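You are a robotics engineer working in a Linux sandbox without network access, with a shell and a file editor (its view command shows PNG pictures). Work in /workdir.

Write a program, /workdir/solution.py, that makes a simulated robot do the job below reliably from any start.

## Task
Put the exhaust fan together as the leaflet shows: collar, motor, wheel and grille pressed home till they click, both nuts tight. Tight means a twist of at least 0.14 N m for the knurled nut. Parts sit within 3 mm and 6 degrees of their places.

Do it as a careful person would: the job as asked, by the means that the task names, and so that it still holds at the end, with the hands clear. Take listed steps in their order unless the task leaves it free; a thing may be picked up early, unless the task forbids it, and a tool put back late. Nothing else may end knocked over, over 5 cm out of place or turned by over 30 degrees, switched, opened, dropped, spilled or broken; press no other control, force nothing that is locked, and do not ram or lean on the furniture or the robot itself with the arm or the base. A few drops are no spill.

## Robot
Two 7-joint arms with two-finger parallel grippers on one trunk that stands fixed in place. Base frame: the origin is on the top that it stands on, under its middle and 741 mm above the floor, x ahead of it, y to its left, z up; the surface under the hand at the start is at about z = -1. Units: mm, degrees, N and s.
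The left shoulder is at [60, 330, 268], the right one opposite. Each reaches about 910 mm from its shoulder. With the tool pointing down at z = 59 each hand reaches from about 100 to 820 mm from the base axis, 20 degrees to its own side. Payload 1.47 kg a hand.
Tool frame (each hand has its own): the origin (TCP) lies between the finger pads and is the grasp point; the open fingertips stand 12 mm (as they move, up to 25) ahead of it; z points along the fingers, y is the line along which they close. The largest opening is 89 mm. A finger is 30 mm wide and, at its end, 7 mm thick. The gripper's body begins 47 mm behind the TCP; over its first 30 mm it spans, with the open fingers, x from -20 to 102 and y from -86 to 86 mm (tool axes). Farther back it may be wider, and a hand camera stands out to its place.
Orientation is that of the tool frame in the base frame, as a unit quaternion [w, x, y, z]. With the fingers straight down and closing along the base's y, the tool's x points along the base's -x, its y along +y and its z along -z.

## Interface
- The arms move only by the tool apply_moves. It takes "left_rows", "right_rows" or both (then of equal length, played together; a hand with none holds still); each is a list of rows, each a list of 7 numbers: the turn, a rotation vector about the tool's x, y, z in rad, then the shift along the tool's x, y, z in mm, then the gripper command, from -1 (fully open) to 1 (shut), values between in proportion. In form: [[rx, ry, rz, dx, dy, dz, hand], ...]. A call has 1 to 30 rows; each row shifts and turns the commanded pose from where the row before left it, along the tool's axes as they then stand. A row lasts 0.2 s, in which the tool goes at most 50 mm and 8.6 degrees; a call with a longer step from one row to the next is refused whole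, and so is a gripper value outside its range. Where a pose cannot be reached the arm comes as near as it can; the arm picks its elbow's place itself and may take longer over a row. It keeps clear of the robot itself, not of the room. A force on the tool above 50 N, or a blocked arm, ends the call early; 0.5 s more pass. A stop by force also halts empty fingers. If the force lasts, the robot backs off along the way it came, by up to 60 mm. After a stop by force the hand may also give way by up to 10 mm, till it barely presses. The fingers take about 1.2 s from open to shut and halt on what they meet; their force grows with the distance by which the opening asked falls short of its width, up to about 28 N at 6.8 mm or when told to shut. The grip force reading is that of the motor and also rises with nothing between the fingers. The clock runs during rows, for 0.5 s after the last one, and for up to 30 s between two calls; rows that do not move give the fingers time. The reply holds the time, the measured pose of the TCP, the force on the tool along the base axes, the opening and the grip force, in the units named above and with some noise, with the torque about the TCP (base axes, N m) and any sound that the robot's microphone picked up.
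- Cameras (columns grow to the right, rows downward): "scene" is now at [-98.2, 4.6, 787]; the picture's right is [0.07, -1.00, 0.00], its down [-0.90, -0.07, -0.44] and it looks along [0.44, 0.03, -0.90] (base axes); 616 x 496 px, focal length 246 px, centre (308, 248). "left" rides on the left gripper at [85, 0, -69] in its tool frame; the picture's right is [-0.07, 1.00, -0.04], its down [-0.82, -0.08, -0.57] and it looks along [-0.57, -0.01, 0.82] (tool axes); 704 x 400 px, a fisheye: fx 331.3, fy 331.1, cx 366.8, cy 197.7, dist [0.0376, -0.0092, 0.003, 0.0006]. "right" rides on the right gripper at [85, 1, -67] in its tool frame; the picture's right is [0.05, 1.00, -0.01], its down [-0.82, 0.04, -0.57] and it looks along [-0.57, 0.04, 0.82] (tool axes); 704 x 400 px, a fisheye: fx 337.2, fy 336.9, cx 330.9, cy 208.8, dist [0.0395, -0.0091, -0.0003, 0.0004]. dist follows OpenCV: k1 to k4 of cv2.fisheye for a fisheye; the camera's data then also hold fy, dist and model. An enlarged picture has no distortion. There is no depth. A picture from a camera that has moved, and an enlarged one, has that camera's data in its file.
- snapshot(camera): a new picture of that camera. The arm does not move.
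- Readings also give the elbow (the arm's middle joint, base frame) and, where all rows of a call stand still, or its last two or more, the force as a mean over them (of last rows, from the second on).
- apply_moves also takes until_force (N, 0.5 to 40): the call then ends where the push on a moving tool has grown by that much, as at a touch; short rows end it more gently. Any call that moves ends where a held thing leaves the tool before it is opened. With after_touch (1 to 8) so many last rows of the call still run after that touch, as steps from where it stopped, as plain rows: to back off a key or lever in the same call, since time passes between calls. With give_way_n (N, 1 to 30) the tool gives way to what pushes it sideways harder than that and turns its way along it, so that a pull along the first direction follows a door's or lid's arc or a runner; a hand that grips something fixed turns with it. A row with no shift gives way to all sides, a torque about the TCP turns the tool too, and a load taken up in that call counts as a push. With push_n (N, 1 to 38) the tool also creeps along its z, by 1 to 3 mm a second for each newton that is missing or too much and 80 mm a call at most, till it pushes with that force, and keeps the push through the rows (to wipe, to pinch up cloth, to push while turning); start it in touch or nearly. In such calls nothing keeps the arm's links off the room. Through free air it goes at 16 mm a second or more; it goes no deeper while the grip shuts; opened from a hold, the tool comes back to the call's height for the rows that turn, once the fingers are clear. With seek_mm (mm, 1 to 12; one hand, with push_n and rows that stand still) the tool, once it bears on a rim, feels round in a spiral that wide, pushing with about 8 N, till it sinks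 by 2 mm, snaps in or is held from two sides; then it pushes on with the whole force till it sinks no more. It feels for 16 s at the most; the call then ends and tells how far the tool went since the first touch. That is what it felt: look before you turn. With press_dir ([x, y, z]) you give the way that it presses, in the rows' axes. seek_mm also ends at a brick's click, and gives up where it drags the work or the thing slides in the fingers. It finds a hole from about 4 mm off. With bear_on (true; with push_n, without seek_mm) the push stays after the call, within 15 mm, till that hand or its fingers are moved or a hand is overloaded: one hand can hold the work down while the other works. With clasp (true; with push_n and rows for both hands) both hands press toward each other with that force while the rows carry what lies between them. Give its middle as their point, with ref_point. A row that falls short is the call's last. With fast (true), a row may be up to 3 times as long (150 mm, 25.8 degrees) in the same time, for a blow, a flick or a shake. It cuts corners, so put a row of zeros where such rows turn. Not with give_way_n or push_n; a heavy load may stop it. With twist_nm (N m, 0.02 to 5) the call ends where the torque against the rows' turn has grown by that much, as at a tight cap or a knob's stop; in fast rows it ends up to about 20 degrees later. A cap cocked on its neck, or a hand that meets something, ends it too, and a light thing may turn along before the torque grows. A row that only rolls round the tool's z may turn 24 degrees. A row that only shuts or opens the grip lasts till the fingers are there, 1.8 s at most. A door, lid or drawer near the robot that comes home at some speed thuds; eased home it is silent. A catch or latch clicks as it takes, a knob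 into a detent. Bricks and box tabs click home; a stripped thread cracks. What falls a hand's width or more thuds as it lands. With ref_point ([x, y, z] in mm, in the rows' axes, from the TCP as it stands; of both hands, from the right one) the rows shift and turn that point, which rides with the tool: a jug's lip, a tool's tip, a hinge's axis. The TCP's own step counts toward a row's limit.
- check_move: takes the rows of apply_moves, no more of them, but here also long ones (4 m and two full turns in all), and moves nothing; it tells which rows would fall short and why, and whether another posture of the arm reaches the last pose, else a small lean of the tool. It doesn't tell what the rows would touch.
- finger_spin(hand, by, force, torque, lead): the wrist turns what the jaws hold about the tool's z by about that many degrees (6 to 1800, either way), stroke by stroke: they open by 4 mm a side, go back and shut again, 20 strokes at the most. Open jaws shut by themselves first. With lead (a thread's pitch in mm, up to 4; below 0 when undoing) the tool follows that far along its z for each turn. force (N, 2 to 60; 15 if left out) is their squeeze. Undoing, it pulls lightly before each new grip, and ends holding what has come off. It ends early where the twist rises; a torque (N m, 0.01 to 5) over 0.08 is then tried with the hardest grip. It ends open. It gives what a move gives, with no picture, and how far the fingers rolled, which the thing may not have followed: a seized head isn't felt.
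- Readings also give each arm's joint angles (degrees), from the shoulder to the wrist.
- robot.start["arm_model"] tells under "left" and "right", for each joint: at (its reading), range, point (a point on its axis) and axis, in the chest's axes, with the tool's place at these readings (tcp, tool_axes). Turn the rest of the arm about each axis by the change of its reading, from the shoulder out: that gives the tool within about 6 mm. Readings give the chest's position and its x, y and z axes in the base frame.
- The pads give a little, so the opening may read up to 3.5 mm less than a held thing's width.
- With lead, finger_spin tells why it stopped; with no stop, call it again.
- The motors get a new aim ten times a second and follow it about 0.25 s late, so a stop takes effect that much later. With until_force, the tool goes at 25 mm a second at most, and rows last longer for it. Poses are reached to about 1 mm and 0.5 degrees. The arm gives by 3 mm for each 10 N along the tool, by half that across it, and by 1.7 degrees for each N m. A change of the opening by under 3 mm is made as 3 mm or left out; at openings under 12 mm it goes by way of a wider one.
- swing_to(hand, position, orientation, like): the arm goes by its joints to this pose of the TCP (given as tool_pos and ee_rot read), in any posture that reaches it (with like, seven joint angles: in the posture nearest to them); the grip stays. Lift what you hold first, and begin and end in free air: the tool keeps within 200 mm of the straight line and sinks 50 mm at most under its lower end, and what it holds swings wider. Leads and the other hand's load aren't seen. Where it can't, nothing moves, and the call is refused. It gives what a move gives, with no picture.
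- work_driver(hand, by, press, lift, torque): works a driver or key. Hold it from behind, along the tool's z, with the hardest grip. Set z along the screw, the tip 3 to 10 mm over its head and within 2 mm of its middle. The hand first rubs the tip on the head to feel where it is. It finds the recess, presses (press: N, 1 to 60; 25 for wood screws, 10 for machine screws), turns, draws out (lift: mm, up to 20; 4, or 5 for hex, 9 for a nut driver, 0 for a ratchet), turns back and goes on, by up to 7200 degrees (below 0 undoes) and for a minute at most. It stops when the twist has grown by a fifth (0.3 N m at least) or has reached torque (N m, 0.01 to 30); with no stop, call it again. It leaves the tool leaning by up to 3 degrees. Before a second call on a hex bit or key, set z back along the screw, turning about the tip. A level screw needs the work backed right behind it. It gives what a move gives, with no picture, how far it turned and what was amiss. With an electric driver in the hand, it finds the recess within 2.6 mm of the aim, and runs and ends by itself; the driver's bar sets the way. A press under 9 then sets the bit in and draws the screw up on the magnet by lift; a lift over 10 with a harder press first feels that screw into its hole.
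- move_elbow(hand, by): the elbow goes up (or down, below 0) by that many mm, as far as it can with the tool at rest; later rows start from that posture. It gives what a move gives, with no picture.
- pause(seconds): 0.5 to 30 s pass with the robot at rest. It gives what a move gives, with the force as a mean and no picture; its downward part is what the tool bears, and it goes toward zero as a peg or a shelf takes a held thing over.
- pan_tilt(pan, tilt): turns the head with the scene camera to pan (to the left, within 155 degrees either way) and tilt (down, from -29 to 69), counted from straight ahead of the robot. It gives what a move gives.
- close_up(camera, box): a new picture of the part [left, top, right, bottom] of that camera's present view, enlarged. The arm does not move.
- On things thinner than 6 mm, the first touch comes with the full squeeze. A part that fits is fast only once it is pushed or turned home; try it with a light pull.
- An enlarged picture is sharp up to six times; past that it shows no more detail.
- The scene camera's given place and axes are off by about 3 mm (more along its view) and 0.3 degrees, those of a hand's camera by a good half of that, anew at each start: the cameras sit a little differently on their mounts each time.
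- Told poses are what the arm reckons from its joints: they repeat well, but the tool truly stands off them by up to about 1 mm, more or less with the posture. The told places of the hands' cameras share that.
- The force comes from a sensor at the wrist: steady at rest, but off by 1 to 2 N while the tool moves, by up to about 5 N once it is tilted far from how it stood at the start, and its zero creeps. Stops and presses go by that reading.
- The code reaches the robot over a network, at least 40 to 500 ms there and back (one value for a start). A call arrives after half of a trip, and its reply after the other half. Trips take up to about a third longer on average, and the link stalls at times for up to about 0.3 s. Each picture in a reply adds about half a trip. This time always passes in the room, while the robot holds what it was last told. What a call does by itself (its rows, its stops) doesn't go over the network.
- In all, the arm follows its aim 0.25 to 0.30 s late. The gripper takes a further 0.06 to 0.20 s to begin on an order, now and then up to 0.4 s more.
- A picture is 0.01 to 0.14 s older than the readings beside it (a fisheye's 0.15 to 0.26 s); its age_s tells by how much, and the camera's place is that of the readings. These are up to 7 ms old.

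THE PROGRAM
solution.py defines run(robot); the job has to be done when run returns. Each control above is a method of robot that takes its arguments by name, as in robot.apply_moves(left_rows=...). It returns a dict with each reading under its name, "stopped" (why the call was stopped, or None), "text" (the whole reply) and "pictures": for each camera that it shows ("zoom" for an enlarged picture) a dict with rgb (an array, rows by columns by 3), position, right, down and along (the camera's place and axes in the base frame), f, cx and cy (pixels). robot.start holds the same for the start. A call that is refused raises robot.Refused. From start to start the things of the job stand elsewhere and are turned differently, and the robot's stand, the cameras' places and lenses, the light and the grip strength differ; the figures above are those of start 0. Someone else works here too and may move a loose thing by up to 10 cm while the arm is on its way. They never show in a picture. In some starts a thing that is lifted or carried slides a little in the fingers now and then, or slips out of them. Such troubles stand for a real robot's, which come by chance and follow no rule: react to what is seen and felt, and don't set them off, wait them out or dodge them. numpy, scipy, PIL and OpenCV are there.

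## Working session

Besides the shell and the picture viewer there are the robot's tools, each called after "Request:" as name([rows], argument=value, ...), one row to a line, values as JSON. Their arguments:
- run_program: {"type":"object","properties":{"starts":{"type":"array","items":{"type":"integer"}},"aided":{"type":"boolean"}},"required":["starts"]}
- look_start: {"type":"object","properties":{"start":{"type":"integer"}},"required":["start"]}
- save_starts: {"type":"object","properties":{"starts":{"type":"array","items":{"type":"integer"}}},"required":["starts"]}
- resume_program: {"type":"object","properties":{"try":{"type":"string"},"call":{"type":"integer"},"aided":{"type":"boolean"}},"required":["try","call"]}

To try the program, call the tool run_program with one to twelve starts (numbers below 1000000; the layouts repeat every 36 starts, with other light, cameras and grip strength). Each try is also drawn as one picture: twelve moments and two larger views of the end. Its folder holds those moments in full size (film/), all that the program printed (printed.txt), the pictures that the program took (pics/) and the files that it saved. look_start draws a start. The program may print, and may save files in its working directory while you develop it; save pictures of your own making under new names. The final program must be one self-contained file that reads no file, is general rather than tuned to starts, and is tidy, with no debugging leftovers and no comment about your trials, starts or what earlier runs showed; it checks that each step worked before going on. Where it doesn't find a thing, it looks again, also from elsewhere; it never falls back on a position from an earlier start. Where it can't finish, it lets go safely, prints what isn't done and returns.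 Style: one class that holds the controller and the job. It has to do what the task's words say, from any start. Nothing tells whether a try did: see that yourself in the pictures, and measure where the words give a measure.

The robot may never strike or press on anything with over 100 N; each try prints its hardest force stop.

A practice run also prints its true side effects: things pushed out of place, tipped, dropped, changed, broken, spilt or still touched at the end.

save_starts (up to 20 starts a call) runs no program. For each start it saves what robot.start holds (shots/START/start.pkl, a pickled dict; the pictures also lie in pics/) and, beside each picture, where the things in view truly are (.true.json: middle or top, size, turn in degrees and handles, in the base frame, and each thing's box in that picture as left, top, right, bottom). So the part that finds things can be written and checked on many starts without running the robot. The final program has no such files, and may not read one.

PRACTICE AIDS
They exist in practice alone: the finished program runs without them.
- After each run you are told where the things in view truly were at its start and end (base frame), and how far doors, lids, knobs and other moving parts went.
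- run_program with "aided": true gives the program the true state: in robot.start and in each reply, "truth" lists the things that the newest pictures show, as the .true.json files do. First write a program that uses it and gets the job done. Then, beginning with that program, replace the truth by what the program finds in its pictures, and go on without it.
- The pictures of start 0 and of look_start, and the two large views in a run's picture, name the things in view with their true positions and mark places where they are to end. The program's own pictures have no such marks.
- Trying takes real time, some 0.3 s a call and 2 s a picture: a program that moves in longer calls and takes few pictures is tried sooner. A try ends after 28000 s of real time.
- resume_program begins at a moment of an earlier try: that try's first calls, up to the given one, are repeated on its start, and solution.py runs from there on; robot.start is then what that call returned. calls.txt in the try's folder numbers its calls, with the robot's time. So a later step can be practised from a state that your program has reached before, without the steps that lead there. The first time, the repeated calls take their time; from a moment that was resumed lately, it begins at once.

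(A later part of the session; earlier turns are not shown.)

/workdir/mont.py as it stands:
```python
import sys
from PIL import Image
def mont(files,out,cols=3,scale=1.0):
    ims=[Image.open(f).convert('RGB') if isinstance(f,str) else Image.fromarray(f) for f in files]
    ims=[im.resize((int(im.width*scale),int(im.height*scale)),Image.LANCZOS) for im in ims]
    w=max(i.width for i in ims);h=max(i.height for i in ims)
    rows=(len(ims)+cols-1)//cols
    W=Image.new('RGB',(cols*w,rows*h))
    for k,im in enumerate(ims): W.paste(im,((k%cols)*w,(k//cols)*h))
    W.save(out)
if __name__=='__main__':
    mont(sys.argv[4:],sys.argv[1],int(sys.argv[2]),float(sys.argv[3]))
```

```bash
cd /workdir && sed -n 520,1042p src/e_job.py
```

```text
    def measure(self, name, view, *guesses):
        """Learns the exact place of a thing from a hand's view."""
        found = best_fit(self.shape(name), guesses, [view], self.things(name))
        self.note('measure', name, found, view)
        if found.seen > 0.1 and found.score < 0.45:
            self.lose(name, 'is no longer where it was')
        if found.score >= 0.45:
            self.poses[name] = found.pose
            self.measured.add(name)

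    def measure_housing(self, hand):
        """Learns the housing's exact place, and with it the table's height."""
        view, pose = self.look(hand, 'housing'), self.poses['housing']
        if 'housing' not in self.measured:
            pose = fit(self.shape('housing'), pose, [view], (6, 6, 3, SURE, SURE, 2)).pose
            pose = self.right_way_round('housing', pose, [view])
        self.measure('housing', view, (pose, (2, 2, 1, SURE, SURE, 1)), (pose, (8, 8, 1, SURE, SURE, 4)))
        for name in set(self.poses) - self.measured:
            self.poses[name] = raised(self.poses[name], self.poses['housing'][2, 3] - self.table)
        self.table = self.poses['housing'][2, 3]

    def visit_housing(self):
        """Looks at the housing from over its outlet, which shows even when it is covered."""
        hand = self.visit(apply(self.poses['housing'], (60, 0, 110)))
        self.measure_housing(hand)
        return hand

    def measure_load(self):
        """Learns how the part sits in the fingers; it may have slid between them."""
        name, hand = self.load.name, self.load.hand
        view, pads = self.look(hand, name, margin=35), self.tool(hand) @ shift(z=fingertip(self.load.width) - 8)
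        guesses = [(self.poses[name], (slide, 0.2, slide, 0.2, 1.3 * slide, 0.2)) for slide in (1.5, 5, 11)]
        found = best_fit(shape_of(name), guesses, [view], frame=pads)
        self.note('load', name, found, view)
        if found.score < 0.4:
            raise RuntimeError(f'the {name} sits askew in the fingers')
        self.poses[name], self.load.tool = found.pose, inverse(found.pose) @ self.tool(hand)

    def get_ready(self):
        """Raises the arms out of the way, and learns from their fingers how the hands' cameras sit."""
        if not len(mat_points(make_view(self.lenses['scene'], np.eye(4), []))):
            raise RuntimeError('the robot does not stand on the mat with the parts')
        for hand in HANDS:
            views = []
            for step in (lambda: self.move(hand, raised(self.tool(hand), 100)), lambda: self.swing(hand, self.homes[hand])):
                step()
                pixels = self.pixels(hand, apply(self.tool(hand), FINGER_OUTLINE.points))
                view = self.zoom(hand, pixels.min(0) - 35, pixels.max(0) + 35)
                views.append(changed(view, pose=self.mounts[hand], robot=[]))
            found = fit(FINGER_OUTLINE, np.eye(4), views, (2.5, 2.5, 2.8, 0.15, 0.15, 0.15), frame=self.mounts[hand])
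            self.note('trim', found.score, to_step(found.pose))
            if found.score > 0.5:
                self.trims[hand] = inverse(found.pose @ self.mounts[hand]) @ self.mounts[hand]

    # ------------------------------------------------------------ choosing how to take a part

    def comes_free(self, name, pose, lifted, *riders):
        """Whether the part, with those that ride on it, can go straight from one pose to the other."""
        skin, neighbours = self.shape(name).skin, self.obstacles(name, *riders) + self.stands()
        gaps = clearance(neighbours, np.linspace(apply(pose, skin), apply(lifted, skin), 8), enough=2.0)
        return gaps.min() > gaps[0] - 1.9

    def ways_to_take(self, name, pose):
        """The hands and holds that can take the part at that pose, from above or along the fingers; the easiest first."""
        ways, choices, rises = [], holds(name, pose), self.comes_free(name, pose, raised(pose))

        def works(hold, back):
            if back is raised:
                return rises and slides_off(hold, hold.pose[2, :3])
            return slides_off(hold, -hold.tool[:3, 2]) and self.comes_free(
                name, hold.pose, back(hold.pose @ hold.tool) @ inverse(hold.tool))

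        for opening in dict.fromkeys(hold.opening for hold in choices):
            limit = min((way.cost for way in ways), default=np.inf) + 5
            for hand in HANDS:
                group = [hold for hold in choices if hold.opening == opening and hold.cost < limit]
                for back in (raised, drawn_back):
                    costs = self.rate(hand, [hold.pose @ hold.tool for hold in group], opening, back, name)
                    costs = [cost if np.isfinite(cost) and works(hold, back) else np.inf for hold, cost in zip(group, costs)]
                    ways += [changed(hold, hand=hand, back=back, cost=hold.cost + cost)
                             for hold, cost in zip(group, costs) if np.isfinite(cost)]
                    group = [hold for hold, cost in zip(group, costs) if cost > 4]
        return sorted(ways, key=lambda way: way.cost)

    def best_place(self, way, poses, lift):
        """Of poses for the held part, the one that the hand reaches most easily from above."""
        costs = self.rate(way.hand, poses @ way.tool, min(way.width + 7, FULL_OPENING),
                          lambda tools: raised(tools, lift), way.name)
        while np.isfinite(costs.min()) and not slides_off(way, poses[np.argmin(costs), 2, :3]):
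            costs[np.argmin(costs)] = np.inf
        return SimpleNamespace(cost=costs.min(), pose=poses[np.argmin(costs)])

    def open_places(self, name):
        """The poses in the housing's frame at which the part counts as fitted."""
        return np.concatenate([shift(*place) @ likenesses(shape_of(name), 30)
                               for place in SEATS[name].places if place not in self.fitted.values()])

    def best_seat(self, way):
        """The part's easiest place for that hold, and how far above it the hand has to let go."""
        place, housing = SEATS[way.name], self.poses['housing']
        for height in np.arange(place.loose, max(place.entry - 25, place.loose + 1), 15):
            best = self.best_place(way, raised(housing @ self.open_places(way.name), height), place.clear - height)
            if np.isfinite(best.cost):
                break
        return SimpleNamespace(cost=1.5 * best.cost + height / 15, height=height,
                               pose=inverse(housing) @ raised(best.pose, -height))

    def direct_ways(self, ways, known):
        """The ways with the cost of fitting the part added; known keeps those costs by hand and kind of hold."""
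        for way in ways:
            if (way.hand, way.kind) not in known:
                known[way.hand, way.kind] = self.best_seat(way).cost
        return [changed(way, cost=way.cost + known[way.hand, way.kind]) for way in ways]

    def free_spots(self, name, hand):
        """Free places on the mat that this hand and the one nearest to the housing reach well, the best first."""
        radius, spots = shape_of(name).radius, self.mat_spots(20)
        spots = spots[self.inside_mat(spots) > 0.7 * radius + 20]
        room = clearance(self.obstacles(name) + self.stands(), spots[:, None], enough=300.0) - radius
        goal = self.poses.get('housing', self.poses[name])[:3, 3]
        shoulders = self.arms[hand].shoulder, min((arm.shoulder for arm in self.arms.values()), key=lambda s: norm(s - goal))
        costs = ((norm(spots - self.poses[name][:3, 3]) + norm(spots - goal)) / 700
                 + 6 * np.maximum(0, 1 - room / 80) ** 2 + 2 * np.maximum(0, 1 - self.inside_mat(spots) / 250) ** 2
                 + sum(weight * ((norm(spots[:, :2] - shoulder[:2]) - 430) / 200) ** 4
                       for weight, shoulder in zip((1, 0.5), shoulders)))
        return spread_out(spots, np.where(room > 8, costs, np.inf), 100)

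    def relay_way(self, name, ways, known):
        """A way to take the part, with targets: poses on the mat from which it is easier to go on."""
        part, options = shape_of(name), []
        upright = part.rests[0] if name != 'flap' else None
        for rank, hand, rest in itertools.product(range(5), HANDS, part.rests[name == 'flap':]):
            if rank > 1 and cheapest(options) or options and cheapest(options).cost < 3 + 3 * rank:
                break
            gain = lean(self.poses[name][:3, 2]) - lean(rest[:3, 2])
            suited = {way.kind: way for way in ways[::-1] if way.hand == hand and can_rest(way, rest)}
            spot = next(itertools.islice(self.free_spots(name, hand), rank, None), None) if suited else None
            if spot is None or lean(rest[:3, 2]) > 100:
                continue
            twins = likenesses(part, 30) if rest is upright else np.eye(4)[None]
            for yaw in range(0, 360 // len(twins), 30):
                targets = shift(*spot) @ turn('z', yaw) @ rest @ twins
                option = cheapest(changed(way, targets=targets, cost=way.cost + self.best_place(way, targets, 70).cost)
                                  for way in sorted(suited.values(), key=lambda way: way.cost)[:5])
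                if option:
                    onward = self.ways_to_take(name, targets[0])
                    righting = [changed(way, cost=way.cost + (10 if can_rest(way, upright) else 25)) for way in onward
                                if upright is not None and rest is not upright and (gain > 60 or can_rest(way, upright))]
                    if then := cheapest(self.direct_ways(onward, known) + righting):
                        options.append(changed(option, cost=option.cost + then.cost))
        return cheapest(options)

    def plan(self, name):
        """How to take the part, with targets where it first has to be put down; None if there is no way."""
        place = apply(self.seating(name).pose, shape_of(name).points)
        around = [body for body in self.obstacles(name) + self.stands() if body[1] is not self.poses['housing']]
        if clearance(around, place[None])[0] < 5:
            return None
        ways, known = self.ways_to_take(name, self.poses[name]), {}
        direct = cheapest(changed(way, targets=None) for way in self.direct_ways(ways, known))
        if direct and direct.cost < ways[0].cost + 6:
            return direct
        relay = self.relay_way(name, ways, known)
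        return relay if not direct or relay and relay.cost + 3 < direct.cost else direct

    def would_help(self, thing, pose, choose):
        """Whether choose() would find a way with the thing at that pose."""
        before, self.poses[thing], way = self.poses[thing], pose, None
        with contextlib.suppress(RuntimeError):
            way = choose()
        self.poses[thing] = before
        return way is not None

    # ------------------------------------------------------------ handling parts

    def pick(self, way):
        name, hand = way.name, way.hand
        self.poses[name] = way.pose
        self.travel(hand, way.back(way.pose @ way.tool), then=way.pose @ way.tool)
        self.grip(hand, way.opening)
        view = self.look(hand, name, margin=45)
        self.measure(name, view, *((way.pose, spread) for spread in (flat(5, 4), flat(12, 10), (5, 5, 4, 4, 4, 4))))
        self.poses[name] = self.right_way_round(name, self.poses[name], [view])
        if apart(way.pose, self.poses[name])[1] > 45:
            raise RuntimeError(f'the {name} lies another way round')
        tool = self.poses[name] @ way.tool
        short = self.move(hand, way.back(tool, 55), tool, until_force=6)
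        if short > 3:
            self.misses.append((hand, tool))
            raise RuntimeError(f'the fingers did not get to the {name}')
        if not holding(self.grip(hand, 0), way) or self.width(hand) > way.width + 2.5:
            self.misses.append((hand, tool))
            self.grip(hand, way.opening)
            self.lose(name, 'was not between the fingers')
        self.load, self.heard = changed(way, tries=0), ''
        self.move(hand, way.back(tool), stride=10)

    def let_go(self, opening):
        hand, self.load = self.load.hand, None
        self.grip(hand, opening)
        self.move(hand, raised(self.tool(hand), 80), stride=12)

    def put_down(self, poses):
        """Sets the held part on the mat, at whichever of the poses is easiest."""
        name, hand, best = self.load.name, self.load.hand, self.best_place(self.load, poses, 70)
        if not np.isfinite(best.cost):
            return False
        self.travel(hand, raised(best.pose @ self.load.tool, 50), then=best.pose @ self.load.tool)
        with contextlib.suppress(RuntimeError):
            self.measure_load()
        if self.load:
            down = best.pose @ self.load.tool
            self.move(hand, raised(down, 35), raised(down, -6), stride=4, until_force=3)
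            self.let_go(self.load.opening)
            self.poses[name] = best.pose
        return True

    def set_aside(self):
        """Frees the hand by putting its part down anywhere, in any way that it can lie."""
        name, hand = self.load.name, self.load.hand
        rests = [rest for rest in shape_of(name).rests if can_rest(self.load, rest)] or shape_of(name).rests
        for spot in itertools.islice(self.free_spots(name, hand), 8):
            if self.put_down(np.array([shift(*spot) @ turn('z', yaw) @ rest for rest in rests for yaw in range(0, 360, 30)])):
                return
        raise RuntimeError(f'there is no room to put the {name} down')

    def pusher(self, wall):
        """The hand and tool for pushing the housing away from a wall, whose frame has x outward.

        The fingers bear on that wall, or else on the plate's handle or the inside of the wall opposite.
        """
        spots = shift(122, 0, 82), shift(42, 0, 105) if 'plate' in self.fitted else shift(-50, 0, 86)
        return self.best_hand([wall @ spot @ turn('y', tilt) @ turn('z', yaw) @ turn('y', 180 + pitch) @ shift(z=-fingertip(0))
                               for spot in spots for tilt in (0, -15) for yaw in (90, 270) for pitch in (0, -30, 30)], 0)

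    def shove_housing(self, wall, distance):
        """Pushes the housing along the mat with the shut fingers."""
        best = self.pusher(wall)
        self.travel(best.hand, raised(best.tool), then=best.tool)
        self.grip(best.hand, 0)
        if self.move(best.hand, best.tool, until_force=6) > 3:
            self.misses.append((best.hand, best.tool))
            raise RuntimeError('the fingers did not get to the housing')
        self.move(best.hand, shift(*-(distance + 16) * wall[:3, 0]) @ best.tool, until_force=20)
        self.move(best.hand, *(shift(*12 * wall[:3, 0] + up * UP) @ self.tool(best.hand) for up in (0, 80)))
        self.forget('housing')
        self.survey('housing')
        self.visit_housing()

    def nudge(self, name):
        """Drags the part with the shut fingertips toward where it has more room."""
        middle, part = apply(self.poses[name], shape_of(name).middle), shape_of(name)
        top = np.array([*middle[:2], apply(self.poses[name], part.skin)[:, 2].max()])
        goals = top + 35 * likenesses(SHAPES['nut'], 30)[:, :3, 0]
        room = clearance(self.obstacles(name) + self.stands(), goals[:, None], enough=150.0)
        goal = goals[np.argmax(np.minimum(room, self.inside_mat(goals)) - 0.3 * norm(goals - self.poses['housing'][:3, 3]))]
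        best = self.best_hand([shift(*top) @ turn('z', yaw) @ turn('y', 180 + pitch) @ shift(z=-fingertip(0))
                               for yaw in range(0, 360, 30) for pitch in (0, -25, 25, -50, 50)], 0, name)
        self.travel(best.hand, raised(best.tool), then=best.tool)
        self.grip(best.hand, 0)
        self.move(best.hand, raised(best.tool, 10), raised(best.tool, -25), stride=3, until_force=3)
        down = raised(self.tool(best.hand), -2)
        self.move(best.hand, down, shift(*goal - top) @ down, until_force=15)
        self.move(best.hand, raised(self.tool(best.hand), 90), stride=12)

    def make_room(self, name, choose):
        """Moves a loose part, the housing or else the part itself, so that choose() finds a way to go on with it."""
        housing, places = self.poses['housing'], np.array([self.poses[name], self.seating(name).pose])[:, :3, 3]
        for thing in [thing for thing in SEATS if thing in self.poses and thing not in (name, 'flap')]:
            if norm(places - self.poses[thing][:3, 3]).min() < 220 and self.would_help(thing, shift(z=-1000), choose):
                for way in self.ways_to_take(thing, self.poses[thing])[:1]:
                    self.pick(way)
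                    return self.set_aside()
        within, guided = inverse(housing) @ self.poses[name], self.seating(name).guided
        outside = np.abs(apply(within, shape_of(name).middle)[:2]).max() > 95
        for distance, side in itertools.product((45, 90), range(0, 360, 90)) if guided or outside else ():
            wall = housing @ turn('z', side)
            shoved = shift(*-distance * wall[:3, 0]) @ housing
            if ((side or 'collar' not in self.fitted) and self.inside_mat(shoved[:3, 3]) > 140
                    and self.comes_free('housing', housing, shoved, *[name] * guided)
                    and self.would_help('housing', housing, functools.partial(self.pusher, wall))
                    and self.would_help('housing', shoved, choose)):
                self.shove_housing(wall, distance)
                if guided:
                    self.poses[name] = self.poses['housing'] @ within
                return None
        if name in self.last_seen and not guided:
            self.nudge(name)
        return self.lose(name, 'lay where no hand could get at it')

    def fetch(self, name):
        """Gets the part into a hand that can fit it."""
        for _ in range(5):
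            way = self.plan(name)
            if not way:
                self.make_room(name, lambda: self.plan(name))
                continue
            self.note('PLAN', name, way.hand, way.width, way.kind, round(way.cost, 1), way.targets is not None)
            self.pick(way)
            if way.targets is None:
                return
            if not self.put_down(way.targets):
                self.set_aside()
            if name not in self.poses:
                break
        raise RuntimeError(f'the {name} is not in hand')

    def insert(self, name):
        """Lowers the held part into its guide and lets go of it; where it meets the rim, it tries a little aside."""
        hand, place = self.load.hand, SEATS[name]
        self.load.tries += 1
        chosen = self.best_seat(self.load)
        if not np.isfinite(chosen.cost):
            raise RuntimeError(f'the {name} cannot be fitted as it is held')

        def over(height, x=0.0, y=0.0):
            return self.poses['housing'] @ shift(x, y, height) @ chosen.pose @ self.load.tool

        def left():
            return self.tool(hand)[2, 3] - over(0)[2, 3]

        out = 4 * (name == 'collar')
        self.travel(hand, over(place.clear, out), then=over(chosen.height))
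        self.measure_load()
        if name in COVERS:
            found = fit(self.shape('housing'), self.poses['housing'], [self.look('scene', 'housing', margin=5)],
                        flat(5, 1), self.things('housing'))
            self.note('search', 'housing', found)
            if found.seen > 0.2 and found.score < 0.3:
                self.lose('housing', 'is no longer where it was')
        else:
            self.measure_housing(hand)
        if self.move(hand, over(place.clear, out), over(place.entry + 14, out), until_force=6) > 4:
            self.misses.append((hand, over(0)))
            raise RuntimeError(f'the {name} did not get down to its place')
        self.measure_load()
        for aside in PROBES:
            self.move(hand, over(place.entry + 9, *aside), stride=8)
            self.move(hand, *(over(place.entry + gap, *aside) for gap in (5, 3, 1.5, 0, -1.5, -3)),
                      over(chosen.height - 3, *aside), stride=3.5, until_force=3.5)
            before = np.inf
            while min(chosen.height + 2, place.entry - 6) < left() < before - 1.5:
                before = left()
                self.push_down(hand, 8)
            self.note('left', to_step(inverse(self.poses['housing'] @ chosen.pose) @ self.poses[name]))
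            if left() < max(place.entry - 6, 0.5 * (place.entry + place.loose)):
                self.let_go(self.load.width + 7)
                return self.inspect(name, hand)
        raise RuntimeError(f'the {name} did not go into its guide')

    def inspect(self, name, hand=None):
        """Looks how the part sits in the housing."""
        if name in COVERS:
            hand = self.visit_housing()
        else:
            hand = hand or self.visit((*self.poses[name][:2, 3], 80))
            self.measure_housing(hand)
        seating = self.seating(name)
        self.measure(name, self.look(hand, name, margin=35),
                     (raised(seating.pose, seating.height / 2), (0.4, 0.4, 2 + seating.height / 3, 0.5, 0.5, 0.5)),
                     (self.poses[name], (4, 4, 4, 4, 4, 3)))

    def seating(self, name, pose=None):
        """How the part stands to the nearest of its places: how high above it, and whether it is in its guide."""
        within = inverse(self.poses['housing']) @ (self.poses[name] if pose is None else pose)
        nearest = min(self.open_places(name), key=lambda place: sum(apart(place, within)))
        off = inverse(nearest) @ within
        turned = apart(nearest, within)[1] if shape_of(name).repeat else lean(off[:3, 2])
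        highest = max(SEATS[name].entry - 1.5, SEATS[name].loose + 5)
        return SimpleNamespace(place=tuple(nearest[:3, 3]), pose=self.poses['housing'] @ nearest, height=max(off[2, 3], 0),
                               near=norm(off[:2, 3]) < 20 and turned < 20,
                               guided=bool(norm(off[:2, 3]) < 4 and turned < 7 and -4 < off[2, 3] < highest))

    def best_hand(self, tools, opening, left_out=None):
        """The hand and the one of the tool poses that it reaches most easily from above, upright if it can."""
        tools, options = np.array(tools), []
        for hand in HANDS:
            costs = (self.rate(hand, tools, opening, raised, left_out) + lean(-tools[:, :3, 2].T) / 10
                     + [np.dot(apart(self.tool(hand), tool), (0.003, 0.005)) for tool in tools])
            options.append(SimpleNamespace(hand=hand, tool=tools[np.argmin(costs)], cost=costs.min()))
        if not cheapest(options):
            raise RuntimeError('no hand reaches the place')
        return cheapest(options)

    def hand_for(self, name, tools, opening, left_out=None):
        """The best hand and tool for work on a part in its guide; the tools are given in the housing's frame."""
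        def choose():
            return self.best_hand(self.poses['housing'] @ np.array(tools), opening, left_out)

        with contextlib.suppress(RuntimeError):
            return choose()
        self.make_room(name, choose)
        return choose()

    def press(self, name):
        """Presses the part home with the shut fingertips; tells how high above its place they felt it."""
        place, seating = SEATS[name], self.seating(name)
        top = raised(shift(*np.add(seating.place, place.top)), seating.height + 6)
        tips = [turn('y', 180 + pitch) @ turn('x', roll) @ shift(12 * np.sign(pitch), -3 * np.sign(roll), -fingertip(0))
                for pitch in (0, -12, 12, -25, 25, -40, 40) for roll in (0, -12, 12)]
        best = self.hand_for(name, [top @ turn('z', yaw) @ tip for yaw in range(0, 360, 30) for tip in tips], 0)
        hand, home = best.hand, inverse(self.poses['housing']) @ raised(best.tool, -seating.height - 6)

        def over(height):
            return raised(self.poses['housing'] @ home, height)

        self.travel(hand, raised(best.tool), then=over(0))
        self.grip(hand, 0)
        if name != 'grille':
            self.measure_housing(hand)
        if (self.move(hand, over(seating.height + 40), over(seating.height + 10), until_force=6) > 3
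                or self.move(hand, over(-4), stride=2.5, until_force=5) > seating.height + 11):
            self.misses.append((hand, best.tool))
            raise RuntimeError(f'the fingers did not get to the {name}')
        for force in (8, 13, 18, 24, 30, 34, 38):
            self.push_down(hand, force)
            if 'snap' in self.heard or not place.clicks:
                break
        felt = self.tool(hand)[2, 3] - over(0)[2, 3]
        self.move(hand, over(felt + 80), stride=12)
        self.poses[name] = raised(self.seating(name).pose, felt)
        self.inspect(name, hand)
        return felt

    def tighten(self, name):
        """Screws down the nut that sits on its stud."""
        seating = self.seating(name)
        height = min(seating.height, SEATS[name].loose)
        best = self.hand_for(name, raised(shift(*seating.place), height) @ likenesses(shape_of(name), 30) @ NUT_GRIP,
                             NUT_OPENING, name)
        hand, home = best.hand, inverse(self.poses['housing']) @ raised(best.tool, -height)
        self.travel(hand, raised(best.tool), then=best.tool)
        self.grip(hand, NUT_OPENING)
        self.measure_housing(hand)
        home, stopped = self.poses['housing'] @ home, None
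        if self.move(hand, raised(home, 45), raised(home, height), until_force=6) > 3:
            self.misses.append((hand, home))
            raise RuntimeError(f'the fingers did not get to the {name}')
        for _ in range(8):
            if stopped := self.call('finger_spin', hand=hand, by=720, lead=NUT_PITCH, torque=NUT_TORQUE)['stopped']:
                break
            height = max(height - 2 * NUT_PITCH, 0)
            self.move(hand, shift(*raised(home, height)[:3, 3] - self.tool(hand)[:3, 3]) @ self.tool(hand), until_force=6)
        self.grip(hand, NUT_OPENING)
        self.move(hand, raised(self.tool(hand), 80), stride=12)
        self.inspect(name, hand)
        if 'torque asked for' not in (stopped or ''):
            raise RuntimeError(f'the {name} did not come tight')

    def fasten(self, name):
        """Brings the part from its guide to its place, and checks that it is there."""
        if not self.seating(name).guided:
            raise RuntimeError(f'the {name} is not in its guide')
        if name.startswith('nut'):
            self.tighten(name)
        height = self.seating(name).height
        if SEATS[name].clicks or height > 1.5:
            height = self.press(name)
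        self.note('REL', name, round(height, 1), to_step(inverse(self.seating(name).pose) @ self.poses[name]))
        if not self.seating(name).guided or height > 2.5:
            raise RuntimeError(f'the {name} is not down in its place')
        if SEATS[name].clicks and 'snap' not in self.heard:
            raise RuntimeError(f'the {name} has not clicked')
        self.fitted[name] = self.seating(name).place
        del self.poses[name]

    def back_off(self):
        for hand in HANDS:
            if self.tool(hand)[2, 3] < 200:
                self.move(hand, raised(self.tool(hand), 70), until_force=15)

    def withdraw(self):
        """Puts down whatever is still held and takes both hands away."""
        with contextlib.suppress(RuntimeError):
            self.back_off()
            if self.load:
                self.set_aside()
        with contextlib.suppress(RuntimeError):
            if self.load:
                tool = self.tool(self.load.hand)
                self.move(self.load.hand, raised(tool, self.table - tool[2, 3]), until_force=3)
                self.let_go(self.load.opening)
        for hand in HANDS:
            with contextlib.suppress(RuntimeError):
                self.park(hand)

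    # ------------------------------------------------------------ the job

    def install(self, name):
        self.heard, self.misses = '', []
        for attempt in range(ATTEMPTS):
            try:
                if attempt:
                    self.back_off()
                if self.load and (self.load.tries != 1 or name in COVERS or 'housing' not in self.measured):
                    self.set_aside()
                    self.measured.discard('housing')
                self.dump(f'{name}_{attempt}')
                self.survey('housing', name)
                if not self.load:
                    if 'housing' not in self.measured:
                        self.visit_housing()
                    if self.seating(name).near:
                        self.inspect(name)
                    if not self.seating(name).guided:
                        self.fetch(name)
                if self.load:
                    self.insert(name)
                return self.fasten(name)
            except RuntimeError as trouble:
                print(f'Trying again, as {trouble}.')
                self.note('TROUBLE', trouble)
        raise RuntimeError(f'the {name} could not be fitted')

    def run(self):
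        try:
            self.get_ready()
            for name in SEATS:
                self.install(name)
            print('The fan is assembled.')
        except RuntimeError as trouble:
            print(f'Stopped, as {trouble}. Not done: {", ".join(name for name in SEATS if name not in self.fitted)}.')
        self.withdraw()
```

```bash
cd /workdir && cat dev/offline.py dev/pics.py dev/dev.py dev/x3.py dev/strip.py lg; ls runs/033_start70 | head -30; ls runs/033_start70/pics | head -20
```

```text
import sys,json,glob,pickle,time
sys.path.insert(0,'/workdir')
exec(compile(''.join(open(f).read() for f in sorted(glob.glob('/workdir/src/[a-e]_*.py'))),'/workdir/dev/lib.py','exec'))
open('/workdir/dev/lib.py','w').write(''.join(open(f).read() for f in sorted(glob.glob('/workdir/src/[a-e]_*.py'))))
from PIL import Image
from mont import mont
np.set_printoptions(precision=2,suppress=True,linewidth=200)
def load(f):
    p=json.load(open(f.replace('.png','.json'))); p['rgb']=np.array(Image.open(f).convert('RGB')); return p
TN={'fan housing':'housing','duct collar':'collar','damper flap':'flap','slotted block':'block','fan motor':'motor','blower wheel':'wheel','inlet plate':'plate','knurled nut':'nut','fan grille':'grille','leaflet':'leaflet'}
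def truth_poses(tr):
    P={};k=0
    table=min(t['foot_top_z'][0] for t in tr if t['name'] in TN)
    for t in tr:
        n=TN.get(t['name'])
        if not n: continue
        if n=='nut': k+=1; n=f'nut {k}'
        b=shift(*t['centre'][:2],table)@turn('z',t['yaw']); s=shape_of(n)
        P[n]=b@{'housing':shift(-4),'collar':turn('z',180)@SHAPES['collar'].rests[1],'leaflet':shift(0,-22)@SHAPES['leaflet'].rests[1],'flap':shift(z=8)}.get(n,np.eye(4))
    if 'flap' in P: P['block']=P['flap']@shift(z=-8)
    return P,table
def fake(n):
    st=pickle.load(open(f'/workdir/shots/{n}/start.pkl','rb'))
    job=FanAssembly(SimpleNamespace(start=st))
    tr=list(json.load(open(f'/workdir/shots/{n}/pics/000_scene.true.json')).values())[1]
    job.mat=mat_points(make_view(st['pictures']['scene'],np.eye(4),[]))
    job.state=dict(st)
    for h in HANDS:
        job.state[h+'_joint angles']=job.homes[h]; T=forward(job.arms[h],job.homes[h][None])[0][0]
        job.state[h+'_tool_pos']=T[:3,3]; job.state[h+'_ee_rot']=Rotation.from_matrix(T[:3,:3]).as_quat(scalar_first=True)
    return job,*truth_poses(tr)
def draw(view,items,k=1,others=()):
    im=cv2.resize(view.rgb,None,fx=k,fy=k,interpolation=cv2.INTER_CUBIC)
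    for part,pose in items:
        pts,_,_=seen_edges(part,pose,view,others)
        for u,v in (project(view,apply(pose,pts))+.5)*k-.5: 
            im[int(round(v)),int(round(u))]=(0,255,0)
    return im
def restore(f):
    job=FanAssembly.__new__(FanAssembly); job.__dict__.update(pickle.load(open(f,'rb'))); return job
def setq(job,h,q,w=None):
    q=np.array(q,float); job.state[h+'_joint angles']=q; T=forward(job.arms[h],q[None])[0][0]
    job.state[h+'_tool_pos']=T[:3,3]; job.state[h+'_ee_rot']=Rotation.from_matrix(T[:3,:3]).as_quat(scalar_first=True)
    if w: job.state[h+'_gripper_width']=w
from dev.offline import *
import re,os
def shots(run,pattern):
    """(tag, raw view, logged xyz, line) for logged overlays"""
    fs=sorted(glob.glob(f'{run}/pics/*zoom.png')); cache=f'{run}/thumbs.npy'
    th=lambda f: np.array(Image.open(f).convert('RGB').resize((16,16),Image.BOX),float)
    T=np.load(cache) if os.path.exists(cache) else np.array([th(f) for f in fs]); np.save(cache,T)
    for l in open(f'{run}/log.txt'):
        m=re.search(pattern+r'.*?\[(.*?)\].* (o\d+_\w+\.jpg)',l)
        if m:
            k=np.abs(T-th(f'{run}/{m[2]}')).sum((1,2,3)).argmin()
            yield m[2],make_view(load(fs[k]),np.eye(4),[]),np.array(m[1].split(),float),l


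# ================================================================ DEV HARNESS
import pickle, base64, time, traceback
from PIL import Image
np.set_printoptions(precision=2, suppress=True, linewidth=220)
SAVED = None
class Dev(FanAssembly):
    n = 0; k = 0
    def __init__(self, robot):
        self.logf = open('log.txt', 'w')
        if SAVED:
            self.__dict__.update(pickle.loads(base64.b64decode(SAVED))); self.robot = robot
            for l in self.lenses.values(): l['rgb'] = np.zeros(l['rgb'], np.uint8)
            self.call('pause', seconds=0.5)
        else:
            super().__init__(robot)
    def log(self, *a):
        print(*a, file=self.logf, flush=True)
    def dump(self, tag):
        d = {k: v for k, v in self.__dict__.items() if k not in ('robot', 'logf')}
        d['lenses'] = {k: {**l, 'rgb': l['rgb'].shape} for k, l in self.lenses.items()}
        d['state'] = {k: v for k, v in self.state.items() if k != 'pictures'}; d['heard'] = ''
        if d['load']: d['load'] = SimpleNamespace(**{**vars(d['load']), 'back': None})
        pickle.dump(d, open(f'state_{self.n:03d}_{tag.replace(" ", "")}.pkl', 'wb')); self.log('== state', self.n, tag)
    def call(self, control, **a):
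        try:
            r = super().call(control, **a)
        except RuntimeError as e:
            self.log('   RAISED in', control, e, self.state['clock'], self.tool(getattr(self,'h','left'))[:3,3], self.state['stopped']); self.n += 'refused' not in str(e); raise
        self.n += 1
        if 'left_tool_pos' in r and control != 'pan_tilt':
            h = a.get('hand') or ('left' if 'left_rows' in a else 'right' if 'right_rows' in a else getattr(self, 'h', 'left')); self.h = h
            extra = [l for l in r['text'].split('\n') if not l.startswith(('left_', 'right_', 'chest', 'head', 'clock')) and 'joints allow' not in l]
            opts = {k: v for k, v in a.items() if k not in ('hand', 'position', 'orientation', 'like', 'left_rows', 'right_rows')}
            q = f"q{np.round(r[h + '_joint angles']).astype(int).tolist()} dq{np.abs(np.subtract(r[h + '_joint angles'], a['like'])).max():.0f}" if control == 'swing_to' else f"F{r.get(h + '_mean force', r[h + '_contact_force'])} T{r[h + '_ft_torque']}"
            if control != 'pause' or extra:
                self.log(f"{self.n} {r['clock']} {control[:5]} {h[0]} {r[h + '_tool_pos']} {q} w{r[h + '_gripper_width']}/{r[h + '_finger_force']}".replace(', ', ','), opts or '', ' '.join(extra).split('; the commanded')[0].replace('the force on the tool changed by as much as was asked','TOUCH'))
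        return r
    def note(self, kind, *a):
        if kind in ('search', 'measure', 'load'):
            name, f = a[:2]
            if f is None: return self.log('  ', kind, name, None)
            d = to_step(inverse(self.poses[name]) @ f.pose) if name in self.poses else ''
            tag = ''
            if len(a) > 2:
                v = a[2]; self.k += 1; tag = f'o{self.k:03d}_{name.replace(" ", "")}.jpg'; im = v.rgb.copy()
                part = self.shape(name)
                pts = seen_edges(part, f.pose, v, self.things(name) if kind == 'measure' else [])[0]
                for u, w in np.round(project(v, apply(f.pose, pts))).astype(int): im[w, u] = (0, 255, 0)
                Image.fromarray(im).save(tag, quality=92, subsampling=0)
            self.log('  ', kind, name, f'{f.score:.2f}/{f.seen:.2f}', f.pose[:3, 3], 'd', d, tag)
        else:
            self.log('  ', kind, *a)
            if kind == 'TROUBLE': self.log('   cpu', round(time.process_time()))
ATTEMPTS = 6
def run(robot):
    j=Dev(robot)
    try:
        if SAVED:
            for name in SEATS:
                if name not in j.fitted: j.install(name)
        else: j.run()
    except Exception: j.log(traceback.format_exc()); print('EXC')
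    j.log('END cpu', round(time.process_time()))
import sys,re
s=sys.stdin.read()
s=re.sub(r"    def (note|dump)\(self[^\n]*\n        pass\n\n","",s)
s=''.join(l for l in s.splitlines(True) if not re.match(r'\s*self\.(note|dump)\(',l))
compile(s,'solution.py','exec')
sys.stdout.write(s)
#!/bin/bash
# lg run [width]: filtered log
cat runs/$1/log.txt | sed -E "s/stops so far: [0-9]+, the hardest at [0-9]+ N//; s/, 'press_dir[^]]*]//; s/\{'until_force': ([0-9]*)\}/uf\1/; s/  */ /g; s/ $//; s/ T\[[^]]*]//; s/stopped in row [0-9]+ \([a-z]+ hand\): //" | grep -vE "^[0-9]+ [0-9.]+ (swing|apply) .* w[-0-9./]+$" | grep -v "pause .*0.5}$" | grep -v "uf15$\|uf6$" | uniq | cut -c1-${2:-150}
calls.txt
film
film.png
log.txt
o001_housing.jpg
o002_collar.jpg
o003_collar.jpg
o004_collar.jpg
o005_collar.jpg
o006_housing.jpg
o007_collar.jpg
o008_housing.jpg
o009_collar.jpg
o010_housing.jpg
o011_housing.jpg
o012_collar.jpg
o013_flap.jpg
o014_flap.jpg
o015_housing.jpg
o016_flap.jpg
o017_housing.jpg
o018_flap.jpg
o019_motor.jpg
o020_motor.jpg
o021_housing.jpg
o022_motor.jpg
o023_housing.jpg
o024_motor.jpg
o025_housing.jpg
o026_housing.jpg
000_left.json
000_left.png
000_right.json
000_right.png
000_scene.json
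000_scene.png
002_zoom.json
002_zoom.png
005_zoom.json
005_zoom.png
007_zoom.json
007_zoom.png
010_zoom.json
010_zoom.png
013_scene.json
013_scene.png
014_zoom.json
014_zoom.png
015_zoom.json
015_zoom.png
```

```bash
cd /workdir; for d in runs/02[89]_* runs/03*; do echo -n "$(basename $d): "; grep "search leaflet" $d/log.txt | head -6 | awk '{printf "%s ", $3}'; echo; done; ls runs/033_start70 | grep -v '^o0\|^state'; ls runs/033_start70/pics | grep true | head -3; sed -n 1,30p src/b_parts.py
```

```text
028_start37: 0.60/0.78 0.07/0.67 0.15/0.62 0.44/1.00 0.26/1.00 0.21/1.00 
028_start38: 0.72/0.67 
028_start42: 0.80/0.86 
028_start43: 0.38/1.00 0.56/1.00 0.37/1.00 0.37/1.00 0.17/0.41 0.09/1.00 
028_start57: 0.01/0.41 0.66/0.61 0.07/1.00 0.07/0.60 0.12/0.70 0.16/0.88 
028_start71: 0.69/1.00 
029_start36: 0.64/0.86 0.05/0.72 0.05/0.71 0.05/0.64 0.09/0.88 0.17/0.55 
029_start40: 0.51/0.87 0.48/0.84 0.53/0.87 0.47/1.00 0.28/1.00 0.26/0.92 
029_start41: 0.76/0.64 
029_start42: 0.40/0.82 0.79/0.84 
029_start44: 0.70/0.70 
029_start46: 0.62/0.74 0.10/0.66 0.19/0.44 0.09/0.71 0.17/0.73 0.10/0.76 
029_start47: 0.81/0.65 
029_start48: 0.41/1.00 0.39/1.00 0.38/1.00 0.58/1.00 0.35/0.72 0.30/0.74 
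029_start57: 0.15/0.61 0.05/0.31 0.65/0.78 0.08/0.07 0.12/0.68 0.16/0.88 
029_start71: 0.69/1.00 
030_start39: 0.63/1.00 0.12/0.53 0.28/1.00 0.17/1.00 0.45/1.00 0.44/0.97 
030_start45: 0.71/1.00 
030_start49: 0.77/0.70 
030_start51: 0.64/0.73 0.06/0.57 0.08/0.60 0.16/0.62 0.36/0.95 0.22/0.88 
030_start52: 0.73/0.71 
030_start53: 0.63/0.74 0.59/0.83 0.66/0.61 
030_start54: 0.79/0.74 
030_start55: 0.69/0.95 
031_start52: 0.73/0.69 
031_start55: 0.69/0.95 
031_start56: 0.10/0.30 0.16/0.22 0.28/0.13 0.39/0.71 0.17/0.80 0.12/0.86 
031_start59: 0.70/0.67 
031_start60: 0.71/0.71 
031_start61: 0.68/0.65 
032_start52: 0.74/0.71 
032_start62: 0.01/0.35 0.69/0.57 
032_start63: 0.60/0.63 0.06/0.68 0.08/0.75 0.37/0.94 0.19/0.95 0.06/0.79 
032_start64: 0.77/0.72 
032_start65: 0.44/1.00 0.29/1.00 0.40/1.00 0.30/1.00 0.09/0.62 0.14/0.50 
032_start66: 0.17/0.74 0.26/0.85 0.75/0.66 
032_start67: 0.44/1.00 0.41/1.00 0.41/1.00 0.41/1.00 0.22/0.90 0.19/0.54 
032_start68: 0.33/0.86 0.64/0.73 0.35/0.73 0.31/0.86 0.10/0.87 0.08/0.90 
033_start14: 0.17/0.15 0.04/0.91 0.10/0.93 0.57/1.00 0.49/1.00 0.28/1.00 
033_start50: 0.44/0.86 0.10/0.39 0.02/0.20 0.02/0.20 0.76/1.00 
033_start58: 0.70/1.00 
033_start69: 0.65/0.63 0.66/0.86 
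033_start70: 0.46/1.00 0.48/1.00 0.46/1.00 0.46/1.00 0.10/0.44 0.11/0.36 
033_start86: 0.24/0.47 0.32/0.84 0.32/0.96 0.31/0.90 0.58/1.00 0.40/1.00 
calls.txt
film
film.png
log.txt
pics
printed.txt
solution.py


# ---------------------------------------------------------------- the things of the job

def skin_points(solids, spacing):
    """Points all over the outside of the solids."""
    clouds = []
    for s in solids:
        ticks = [np.linspace(a, b, int(np.ceil((b - a) / spacing)) + 1) for a, b in zip(s.low, s.high)]
        grid = np.stack(np.meshgrid(*ticks), -1).reshape(-1, 3)
        grid = grid[((grid == s.low) | (grid == s.high)).any(1)]
        if s.axis is not None:
            radial = grid[:, s.across] - s.at
            grid[:, s.across] = s.at + radial * s.outer / np.maximum(norm(radial), s.outer)[:, None]
        clouds.append(grid)
    return np.concatenate(clouds)


def shape(solids, spacing, repeat=360, rests=(), marks=(), hull=None, light=(-9, 9), warmth=(-9, 9), warmest=-9):
    """What a thing looks like and how it can lie.

    repeat is the turn about z after which it looks the same (0: round), rests are its other ways of
    lying, hull is the room it takes, light and warmth bound its log brightness and log red-to-blue
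    ratio against the mat, and some spot of it reaches the warmth warmest.
    """
    hull = hull or solids
    skin = skin_points(hull, 6 * spacing)
    standing = []
    for rest in (np.eye(4), *rests):
        low, high = apply(rest, skin).min(0), apply(rest, skin).max(0)
```

```bash
cd /workdir && python3 mont.py v/a.png 3 0.55 runs/033_start70/pics/01[4-9]_zoom.png
```

```text
(no output)
```

View /workdir/v/a.png

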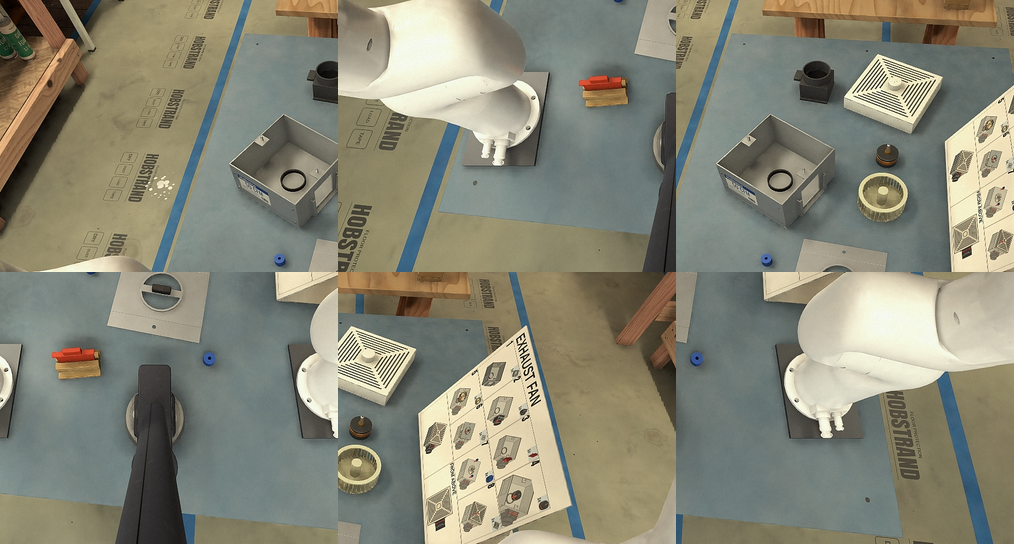

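Request:
save_starts(starts=[37,38,39,40,41,42,44,45,46,47,48,49,51,52,53,54,55,56,57,59])

```text
shots/37: start.pkl, pics/000_scene.true.json, pics/000_right.true.json, pics/000_left.true.json
shots/38: start.pkl, pics/000_scene.true.json, pics/000_right.true.json, pics/000_left.true.json
shots/39: start.pkl, pics/000_scene.true.json, pics/000_right.true.json, pics/000_left.true.json
shots/40: start.pkl, pics/000_scene.true.json, pics/000_right.true.json, pics/000_left.true.json
shots/41: start.pkl, pics/000_scene.true.json, pics/000_right.true.json, pics/000_left.true.json
shots/42: start.pkl, pics/000_scene.true.json, pics/000_right.true.json, pics/000_left.true.json
shots/44: start.pkl, pics/000_scene.true.json, pics/000_right.true.json, pics/000_left.true.json
shots/45: start.pkl, pics/000_scene.true.json, pics/000_right.true.json, pics/000_left.true.json
shots/46: start.pkl, pics/000_scene.true.json, pics/000_right.true.json, pics/000_left.true.json
shots/47: start.pkl, pics/000_scene.true.json, pics/000_right.true.json, pics/000_left.true.json
shots/48: start.pkl, pics/000_scene.true.json, pics/000_right.true.json, pics/000_left.true.json
shots/49: start.pkl, pics/000_scene.true.json, pics/000_right.true.json, pics/000_left.true.json
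shots/51: start.pkl, pics/000_scene.true.json, pics/000_right.true.json, pics/000_left.true.json
shots/52: start.pkl, pics/000_scene.true.json, pics/000_right.true.json, pics/000_left.true.json
shots/53: start.pkl, pics/000_scene.true.json, pics/000_right.true.json, pics/000_left.true.json
shots/54: start.pkl, pics/000_scene.true.json, pics/000_right.true.json, pics/000_left.true.json
shots/55: start.pkl, pics/000_scene.true.json, pics/000_right.true.json, pics/000_left.true.json
shots/56: start.pkl, pics/000_scene.true.json, pics/000_right.true.json, pics/000_left.true.json
shots/57: start.pkl, pics/000_scene.true.json, pics/000_right.true.json, pics/000_left.true.json
shots/59: start.pkl, pics/000_scene.true.json, pics/000_right.true.json, pics/000_left.true.json
```

Request:
save_starts(starts=[60,61,62,63,64,65,66,67,68,69,70,71])

```text
shots/60: start.pkl, pics/000_scene.true.json, pics/000_right.true.json, pics/000_left.true.json
shots/61: start.pkl, pics/000_scene.true.json, pics/000_right.true.json, pics/000_left.true.json
shots/62: start.pkl, pics/000_scene.true.json, pics/000_right.true.json, pics/000_left.true.json
shots/63: start.pkl, pics/000_scene.true.json, pics/000_right.true.json, pics/000_left.true.json
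shots/64: start.pkl, pics/000_scene.true.json, pics/000_right.true.json, pics/000_left.true.json
shots/65: start.pkl, pics/000_scene.true.json, pics/000_right.true.json, pics/000_left.true.json
shots/66: start.pkl, pics/000_scene.true.json, pics/000_right.true.json, pics/000_left.true.json
shots/67: start.pkl, pics/000_scene.true.json, pics/000_right.true.json, pics/000_left.true.json
shots/68: start.pkl, pics/000_scene.true.json, pics/000_right.true.json, pics/000_left.true.json
shots/69: start.pkl, pics/000_scene.true.json, pics/000_right.true.json, pics/000_left.true.json
shots/70: start.pkl, pics/000_scene.true.json, pics/000_right.true.json, pics/000_left.true.json
shots/71: start.pkl, pics/000_scene.true.json, pics/000_right.true.json, pics/000_left.true.json
```

```bash
cd /workdir && sed -n 30,163p src/b_parts.py
```

```text
        low, high = apply(rest, skin).min(0), apply(rest, skin).max(0)
        standing.append(shift(*-(low + high)[:2] / 2, -low[2]) @ rest)
    points, along = creases([*solids, *marks], spacing)
    middle = (skin.min(0) + skin.max(0)) / 2
    return SimpleNamespace(solids=solids, hull=hull, skin=skin, points=points, along=along, spacing=spacing,
                           repeat=repeat, rests=standing, middle=middle, radius=norm(skin - middle).max(),
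                           light=light, warmth=warmth, warmest=warmest)


SIDES = (-1, 1)
STUD = 79.0
SHAPES = {
    'housing': shape(
        [box(95, 95, (0, 3)), box((-95, -92), 95, (0, 95)), box((92, 95), 32, (0, 12)), box((92, 95), 32, (72, 95)),
         box((95, 103.5), 49, (0, 2.5)), tube(30.7, (3, 13), 27.3)]
        + [solid for s in SIDES for solid in (
            box(92, (92 * s, 95 * s), (0, 95)), box((92, 95), (32 * s, 95 * s), (0, 95)),
            box((95, 103.5), (45.7 * s, 49.1 * s), (0, 59)), box((100.2, 103.5), (40.5 * s, 45.7 * s), (0, 59)),
            box((68.2 * s, 92 * s), 12.9, (92, 95)), tube(3, (95, 106.5), at=(STUD * s, 0)))],
        3.0, light=(-1.0, 1.2), warmth=(0.0, 0.8)),
    'collar': shape(
        [box((0, 19.6), 38.9, (0, 78)), box((24.4, 46), 38.9, (0, 78)), box((19.6, 24.4), 34.8, (0, 4)),
         box((38.2, 45.8), 17.9, (78, 99.7)), tube(37.9, (46, 68), 34.3, at=(0, 39), axis=0)]
        + [solid for s in SIDES for solid in (
            box((19.6, 24.4), (34.8 * s, 38.9 * s), (0, 78)), box((0, 3.8), (38.9 * s, 45 * s), (0, 78)))],
        1.5, rests=[turn('y', -90), turn('y', 90), turn('y', -150)] + [turn('y', 6) @ turn('x', 90 * s) for s in SIDES],
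        hull=[box((0, 46), 39, (0, 4)), box((0, 46), 39, (74, 78)), box((42, 46), 39, (0, 78)),
              box((38.2, 45.8), 17.9, (78, 99.7)), tube(37.9, (46, 68), 34.3, at=(0, 39), axis=0)]
        + [solid for s in SIDES for solid in (
            box((0, 46), (35 * s, 39 * s), (0, 78)), box((0, 3.8), (39 * s, 45 * s), (0, 78)))],
        light=(-3, -0.1), warmth=(-0.1, 0.7)),
    'flap': shape(
        [box(1.5, 34, (0, 66)), box(4.8, 37.8, (66.2, 69.8)), box(3.8, 15.8, (69.8, 87.8))],
        1.5, 180, rests=[turn('y', 87)], marks=[box(1.5, (34 * s, 34 * s), (0, 0)) for s in SIDES] * 10, warmth=(0.6, 9)),
    'block': shape(
        [box(24.8, 39.8, (0, 8))] + [box((2.3 * s, 14 * s), 39.8, (8, 35.6)) for s in SIDES],
        2.0, 180, warmth=(0.4, 9)),
    'motor': shape(
        [tube(26.5, (0, 29)), tube(7, (30, 34)), tube(4, (34, 54.5))],
        1.0, 0, rests=[turn('y', 90), turn('y', 131)],
        marks=[tube(radius, (z, z)) for radius, z in ((26.8, 13.6), (26.8, 23.7), (25.6, 30), (2.5, 56))],
        light=(-2.5, 0.5), warmth=(0.05, 2.5), warmest=0.65),
    'wheel': shape(
        [tube(56, (0, 2)), tube(56, (37, 40), 47), tube(12, (2, 45.5))],
        2.0, 0, rests=[turn('y', 90), turn('y', 172)], hull=[tube(56, (0, 2)), tube(56, (0, 40), 45), tube(12, (2, 46))],
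        light=(-0.7, 1.5), warmth=(0.15, 1.2)),
    'plate': shape(
        [box(95, 95, (0, 2)), tube(45.8, (2, 7), 41.6), box(8, 44, (2, 7)), box(6.7, 19.7, (7, 22.4))],
        2.5, 180, marks=[tube(3.85, (2, 2), at=(STUD * s, 0)) for s in SIDES],
        light=(-0.4, 1.5), warmth=(0.03, 0.8)),
    'nut': shape(
        [tube(11.5, (0, 17), 4.0)],
        0.8, 0, rests=[turn('y', 90), turn('y', 180)], marks=[tube(3.3, (z, z)) for z in (1, 16)], warmth=(-9, -0.22)),
    'grille': shape(
        [box(99.8, 99.8, (0, 38)), tube(18, (38, 55))],
        3.0, 90, marks=[louvre for s in SIDES for c in range(32, 87, 9) for louvre in (
            box((c * s - 2, c * s + 2), c - 7, (38, 38)), box(c - 7, (c * s - 2, c * s + 2), (38, 38)))],
        light=(-0.2, 1.8), warmth=(0.03, 0.9)),
    'leaflet': shape(
        [box(210, (0, 297), (-4, 0))],
        6.0, rests=[turn('x', 60)],
        marks=[box(202, (v, v), (0, 0)) for v in (8, 95, 181, 268)] + [box(0, (8, 268), (0, 0))]
        + [box((101 * s, 101 * s), (95, 268), (0, 0)) for s in SIDES],
        light=(-0.2, 1.8), warmth=(0.03, 0.9)),
}
LEAFLET_STAND = [box(212, (-2, 196), (0, 8))] + [box(212, (25 * i, 160), (0, 44 * i)) for i in range(1, 7)]
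# Turns after which a thing looks nearly the same.
LOOKALIKES = {'housing': [turn('z', angle) for angle in (90, 180, 270)],
              'collar': [shift(z=39) @ turn('x', angle) @ shift(z=-39) for angle in (90, 180, 270)]}


def shape_of(name):
    return SHAPES[name.split()[0]]


@functools.cache
def assembly(fitted):
    """The housing with the parts that are in it, each given as (name, place)."""
    housing = SHAPES['housing']
    added = [moved(solid, np.array(place)) for name, place in fitted for solid in shape_of(name).solids]
    hull = housing.solids + added + [box(95, 95, (0, 97))] * ('plate' in dict(fitted))
    return shape(housing.solids + added, housing.spacing, hull=hull, light=housing.light, warmth=housing.warmth)


def likenesses(part, step):
    """The turns that leave a part looking the same."""
    return np.array([turn('z', angle) for angle in range(0, 360, part.repeat or step)])


def seat(places, entry, loose, clear, top, clicks=False):
    """Where a part goes in the housing.

    Counted up from its place, it enters its guide at entry, comes to rest by itself at loose and may pass
    sideways at clear. top is its spot to press on.
    """
    return SimpleNamespace(places=places, entry=entry, loose=loose, clear=clear, top=top, clicks=clicks)


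NUT_SEAT = seat([(STUD * s, 0, 97) for s in SIDES], 10, 6, 40, (0, 0, 17))
SEATS = {
    'collar': seat([(95.7, 0, 2.5)], 57.5, 3, 115, (18.7, 0, 78), clicks=True),
    'flap': seat([(117.7, 0, 14.3)], 66, 0, 105, (0, 0, 88)),
    'motor': seat([(0, 0, 3.3)], 10, 2, 120, (0, 0, 56), clicks=True),
    'wheel': seat([(0, 0, 38)], 21, 2, 85, (0, 0, 46), clicks=True),
    'plate': seat([(0, 0, 95)], 12, 0, 35, (0, 0, 23)),
    'nut 1': NUT_SEAT,
    'nut 2': NUT_SEAT,
    'grille': seat([(0, 0, 89.5)], 7.5, 1.5, 50, (0, 0, 56), clicks=True),
}


def handle(point, width, cost=0.0, axis='z', angles=(0,)):
    """A place to grip: the jaws close through the point, along the part's y turned by one of the angles.

    The less firmly it holds the part, the higher its cost.
    """
    return SimpleNamespace(frames=[shift(*point) @ turn(axis, angle) for angle in angles], width=width, cost=cost)


HANDLES = {
    'collar': [handle((42, 0, 93), 7.6, angles=(90, 270)), handle((31, 0, 56), 77.8, 0.5, angles=(0, 180)),
               handle((26, 0, 22), 77.8, 1, angles=(0, 180)), handle((60, 0, 39), 75.8, 1.5, 'x', (45, 135, 225, 315))]
    + [handle((14, 24 * s, 39), 78, 1.5, 'x', (90, 270)) for s in SIDES]
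    + [handle((7, 0, 39 + 37 * s), 4, 9, 'x', (90, 270)) for s in SIDES]
    + [handle((2, 40 * s, z), 10, 9, angles=(0, 180)) for s in SIDES for z in (25, 53)]
    + [handle(apply(shift(z=39) @ turn('x', angle), (61, 35.5, 0)), 5, 9, 'x', (angle, angle + 180))
       for angle in range(0, 360, 90)],
    'flap': [handle((0, 0, 81), 7.6, angles=(90,)), handle((0, 0, 80), 31.6, 1), handle((0, 0, 68), 75.6, 2)],
    'motor': [handle((0, 0, 48), 8), handle((0, 0, 20), 53, 0.5)],
    'wheel': [handle((0, 0, 38), 24)],
    'plate': [handle((0, 0, 17.5), 13.4, angles=(90,)), handle((0, 0, 17.5), 39.4, 4)],
    'nut': [handle((0, 0, 11), 23), handle((0, 0, 12.5), 23, 0.5), handle((0, 0, 4.5), 23, 1)],
    'grille': [handle((0, 0, 48.5), 36, angles=range(0, 90, 15))],
}
```

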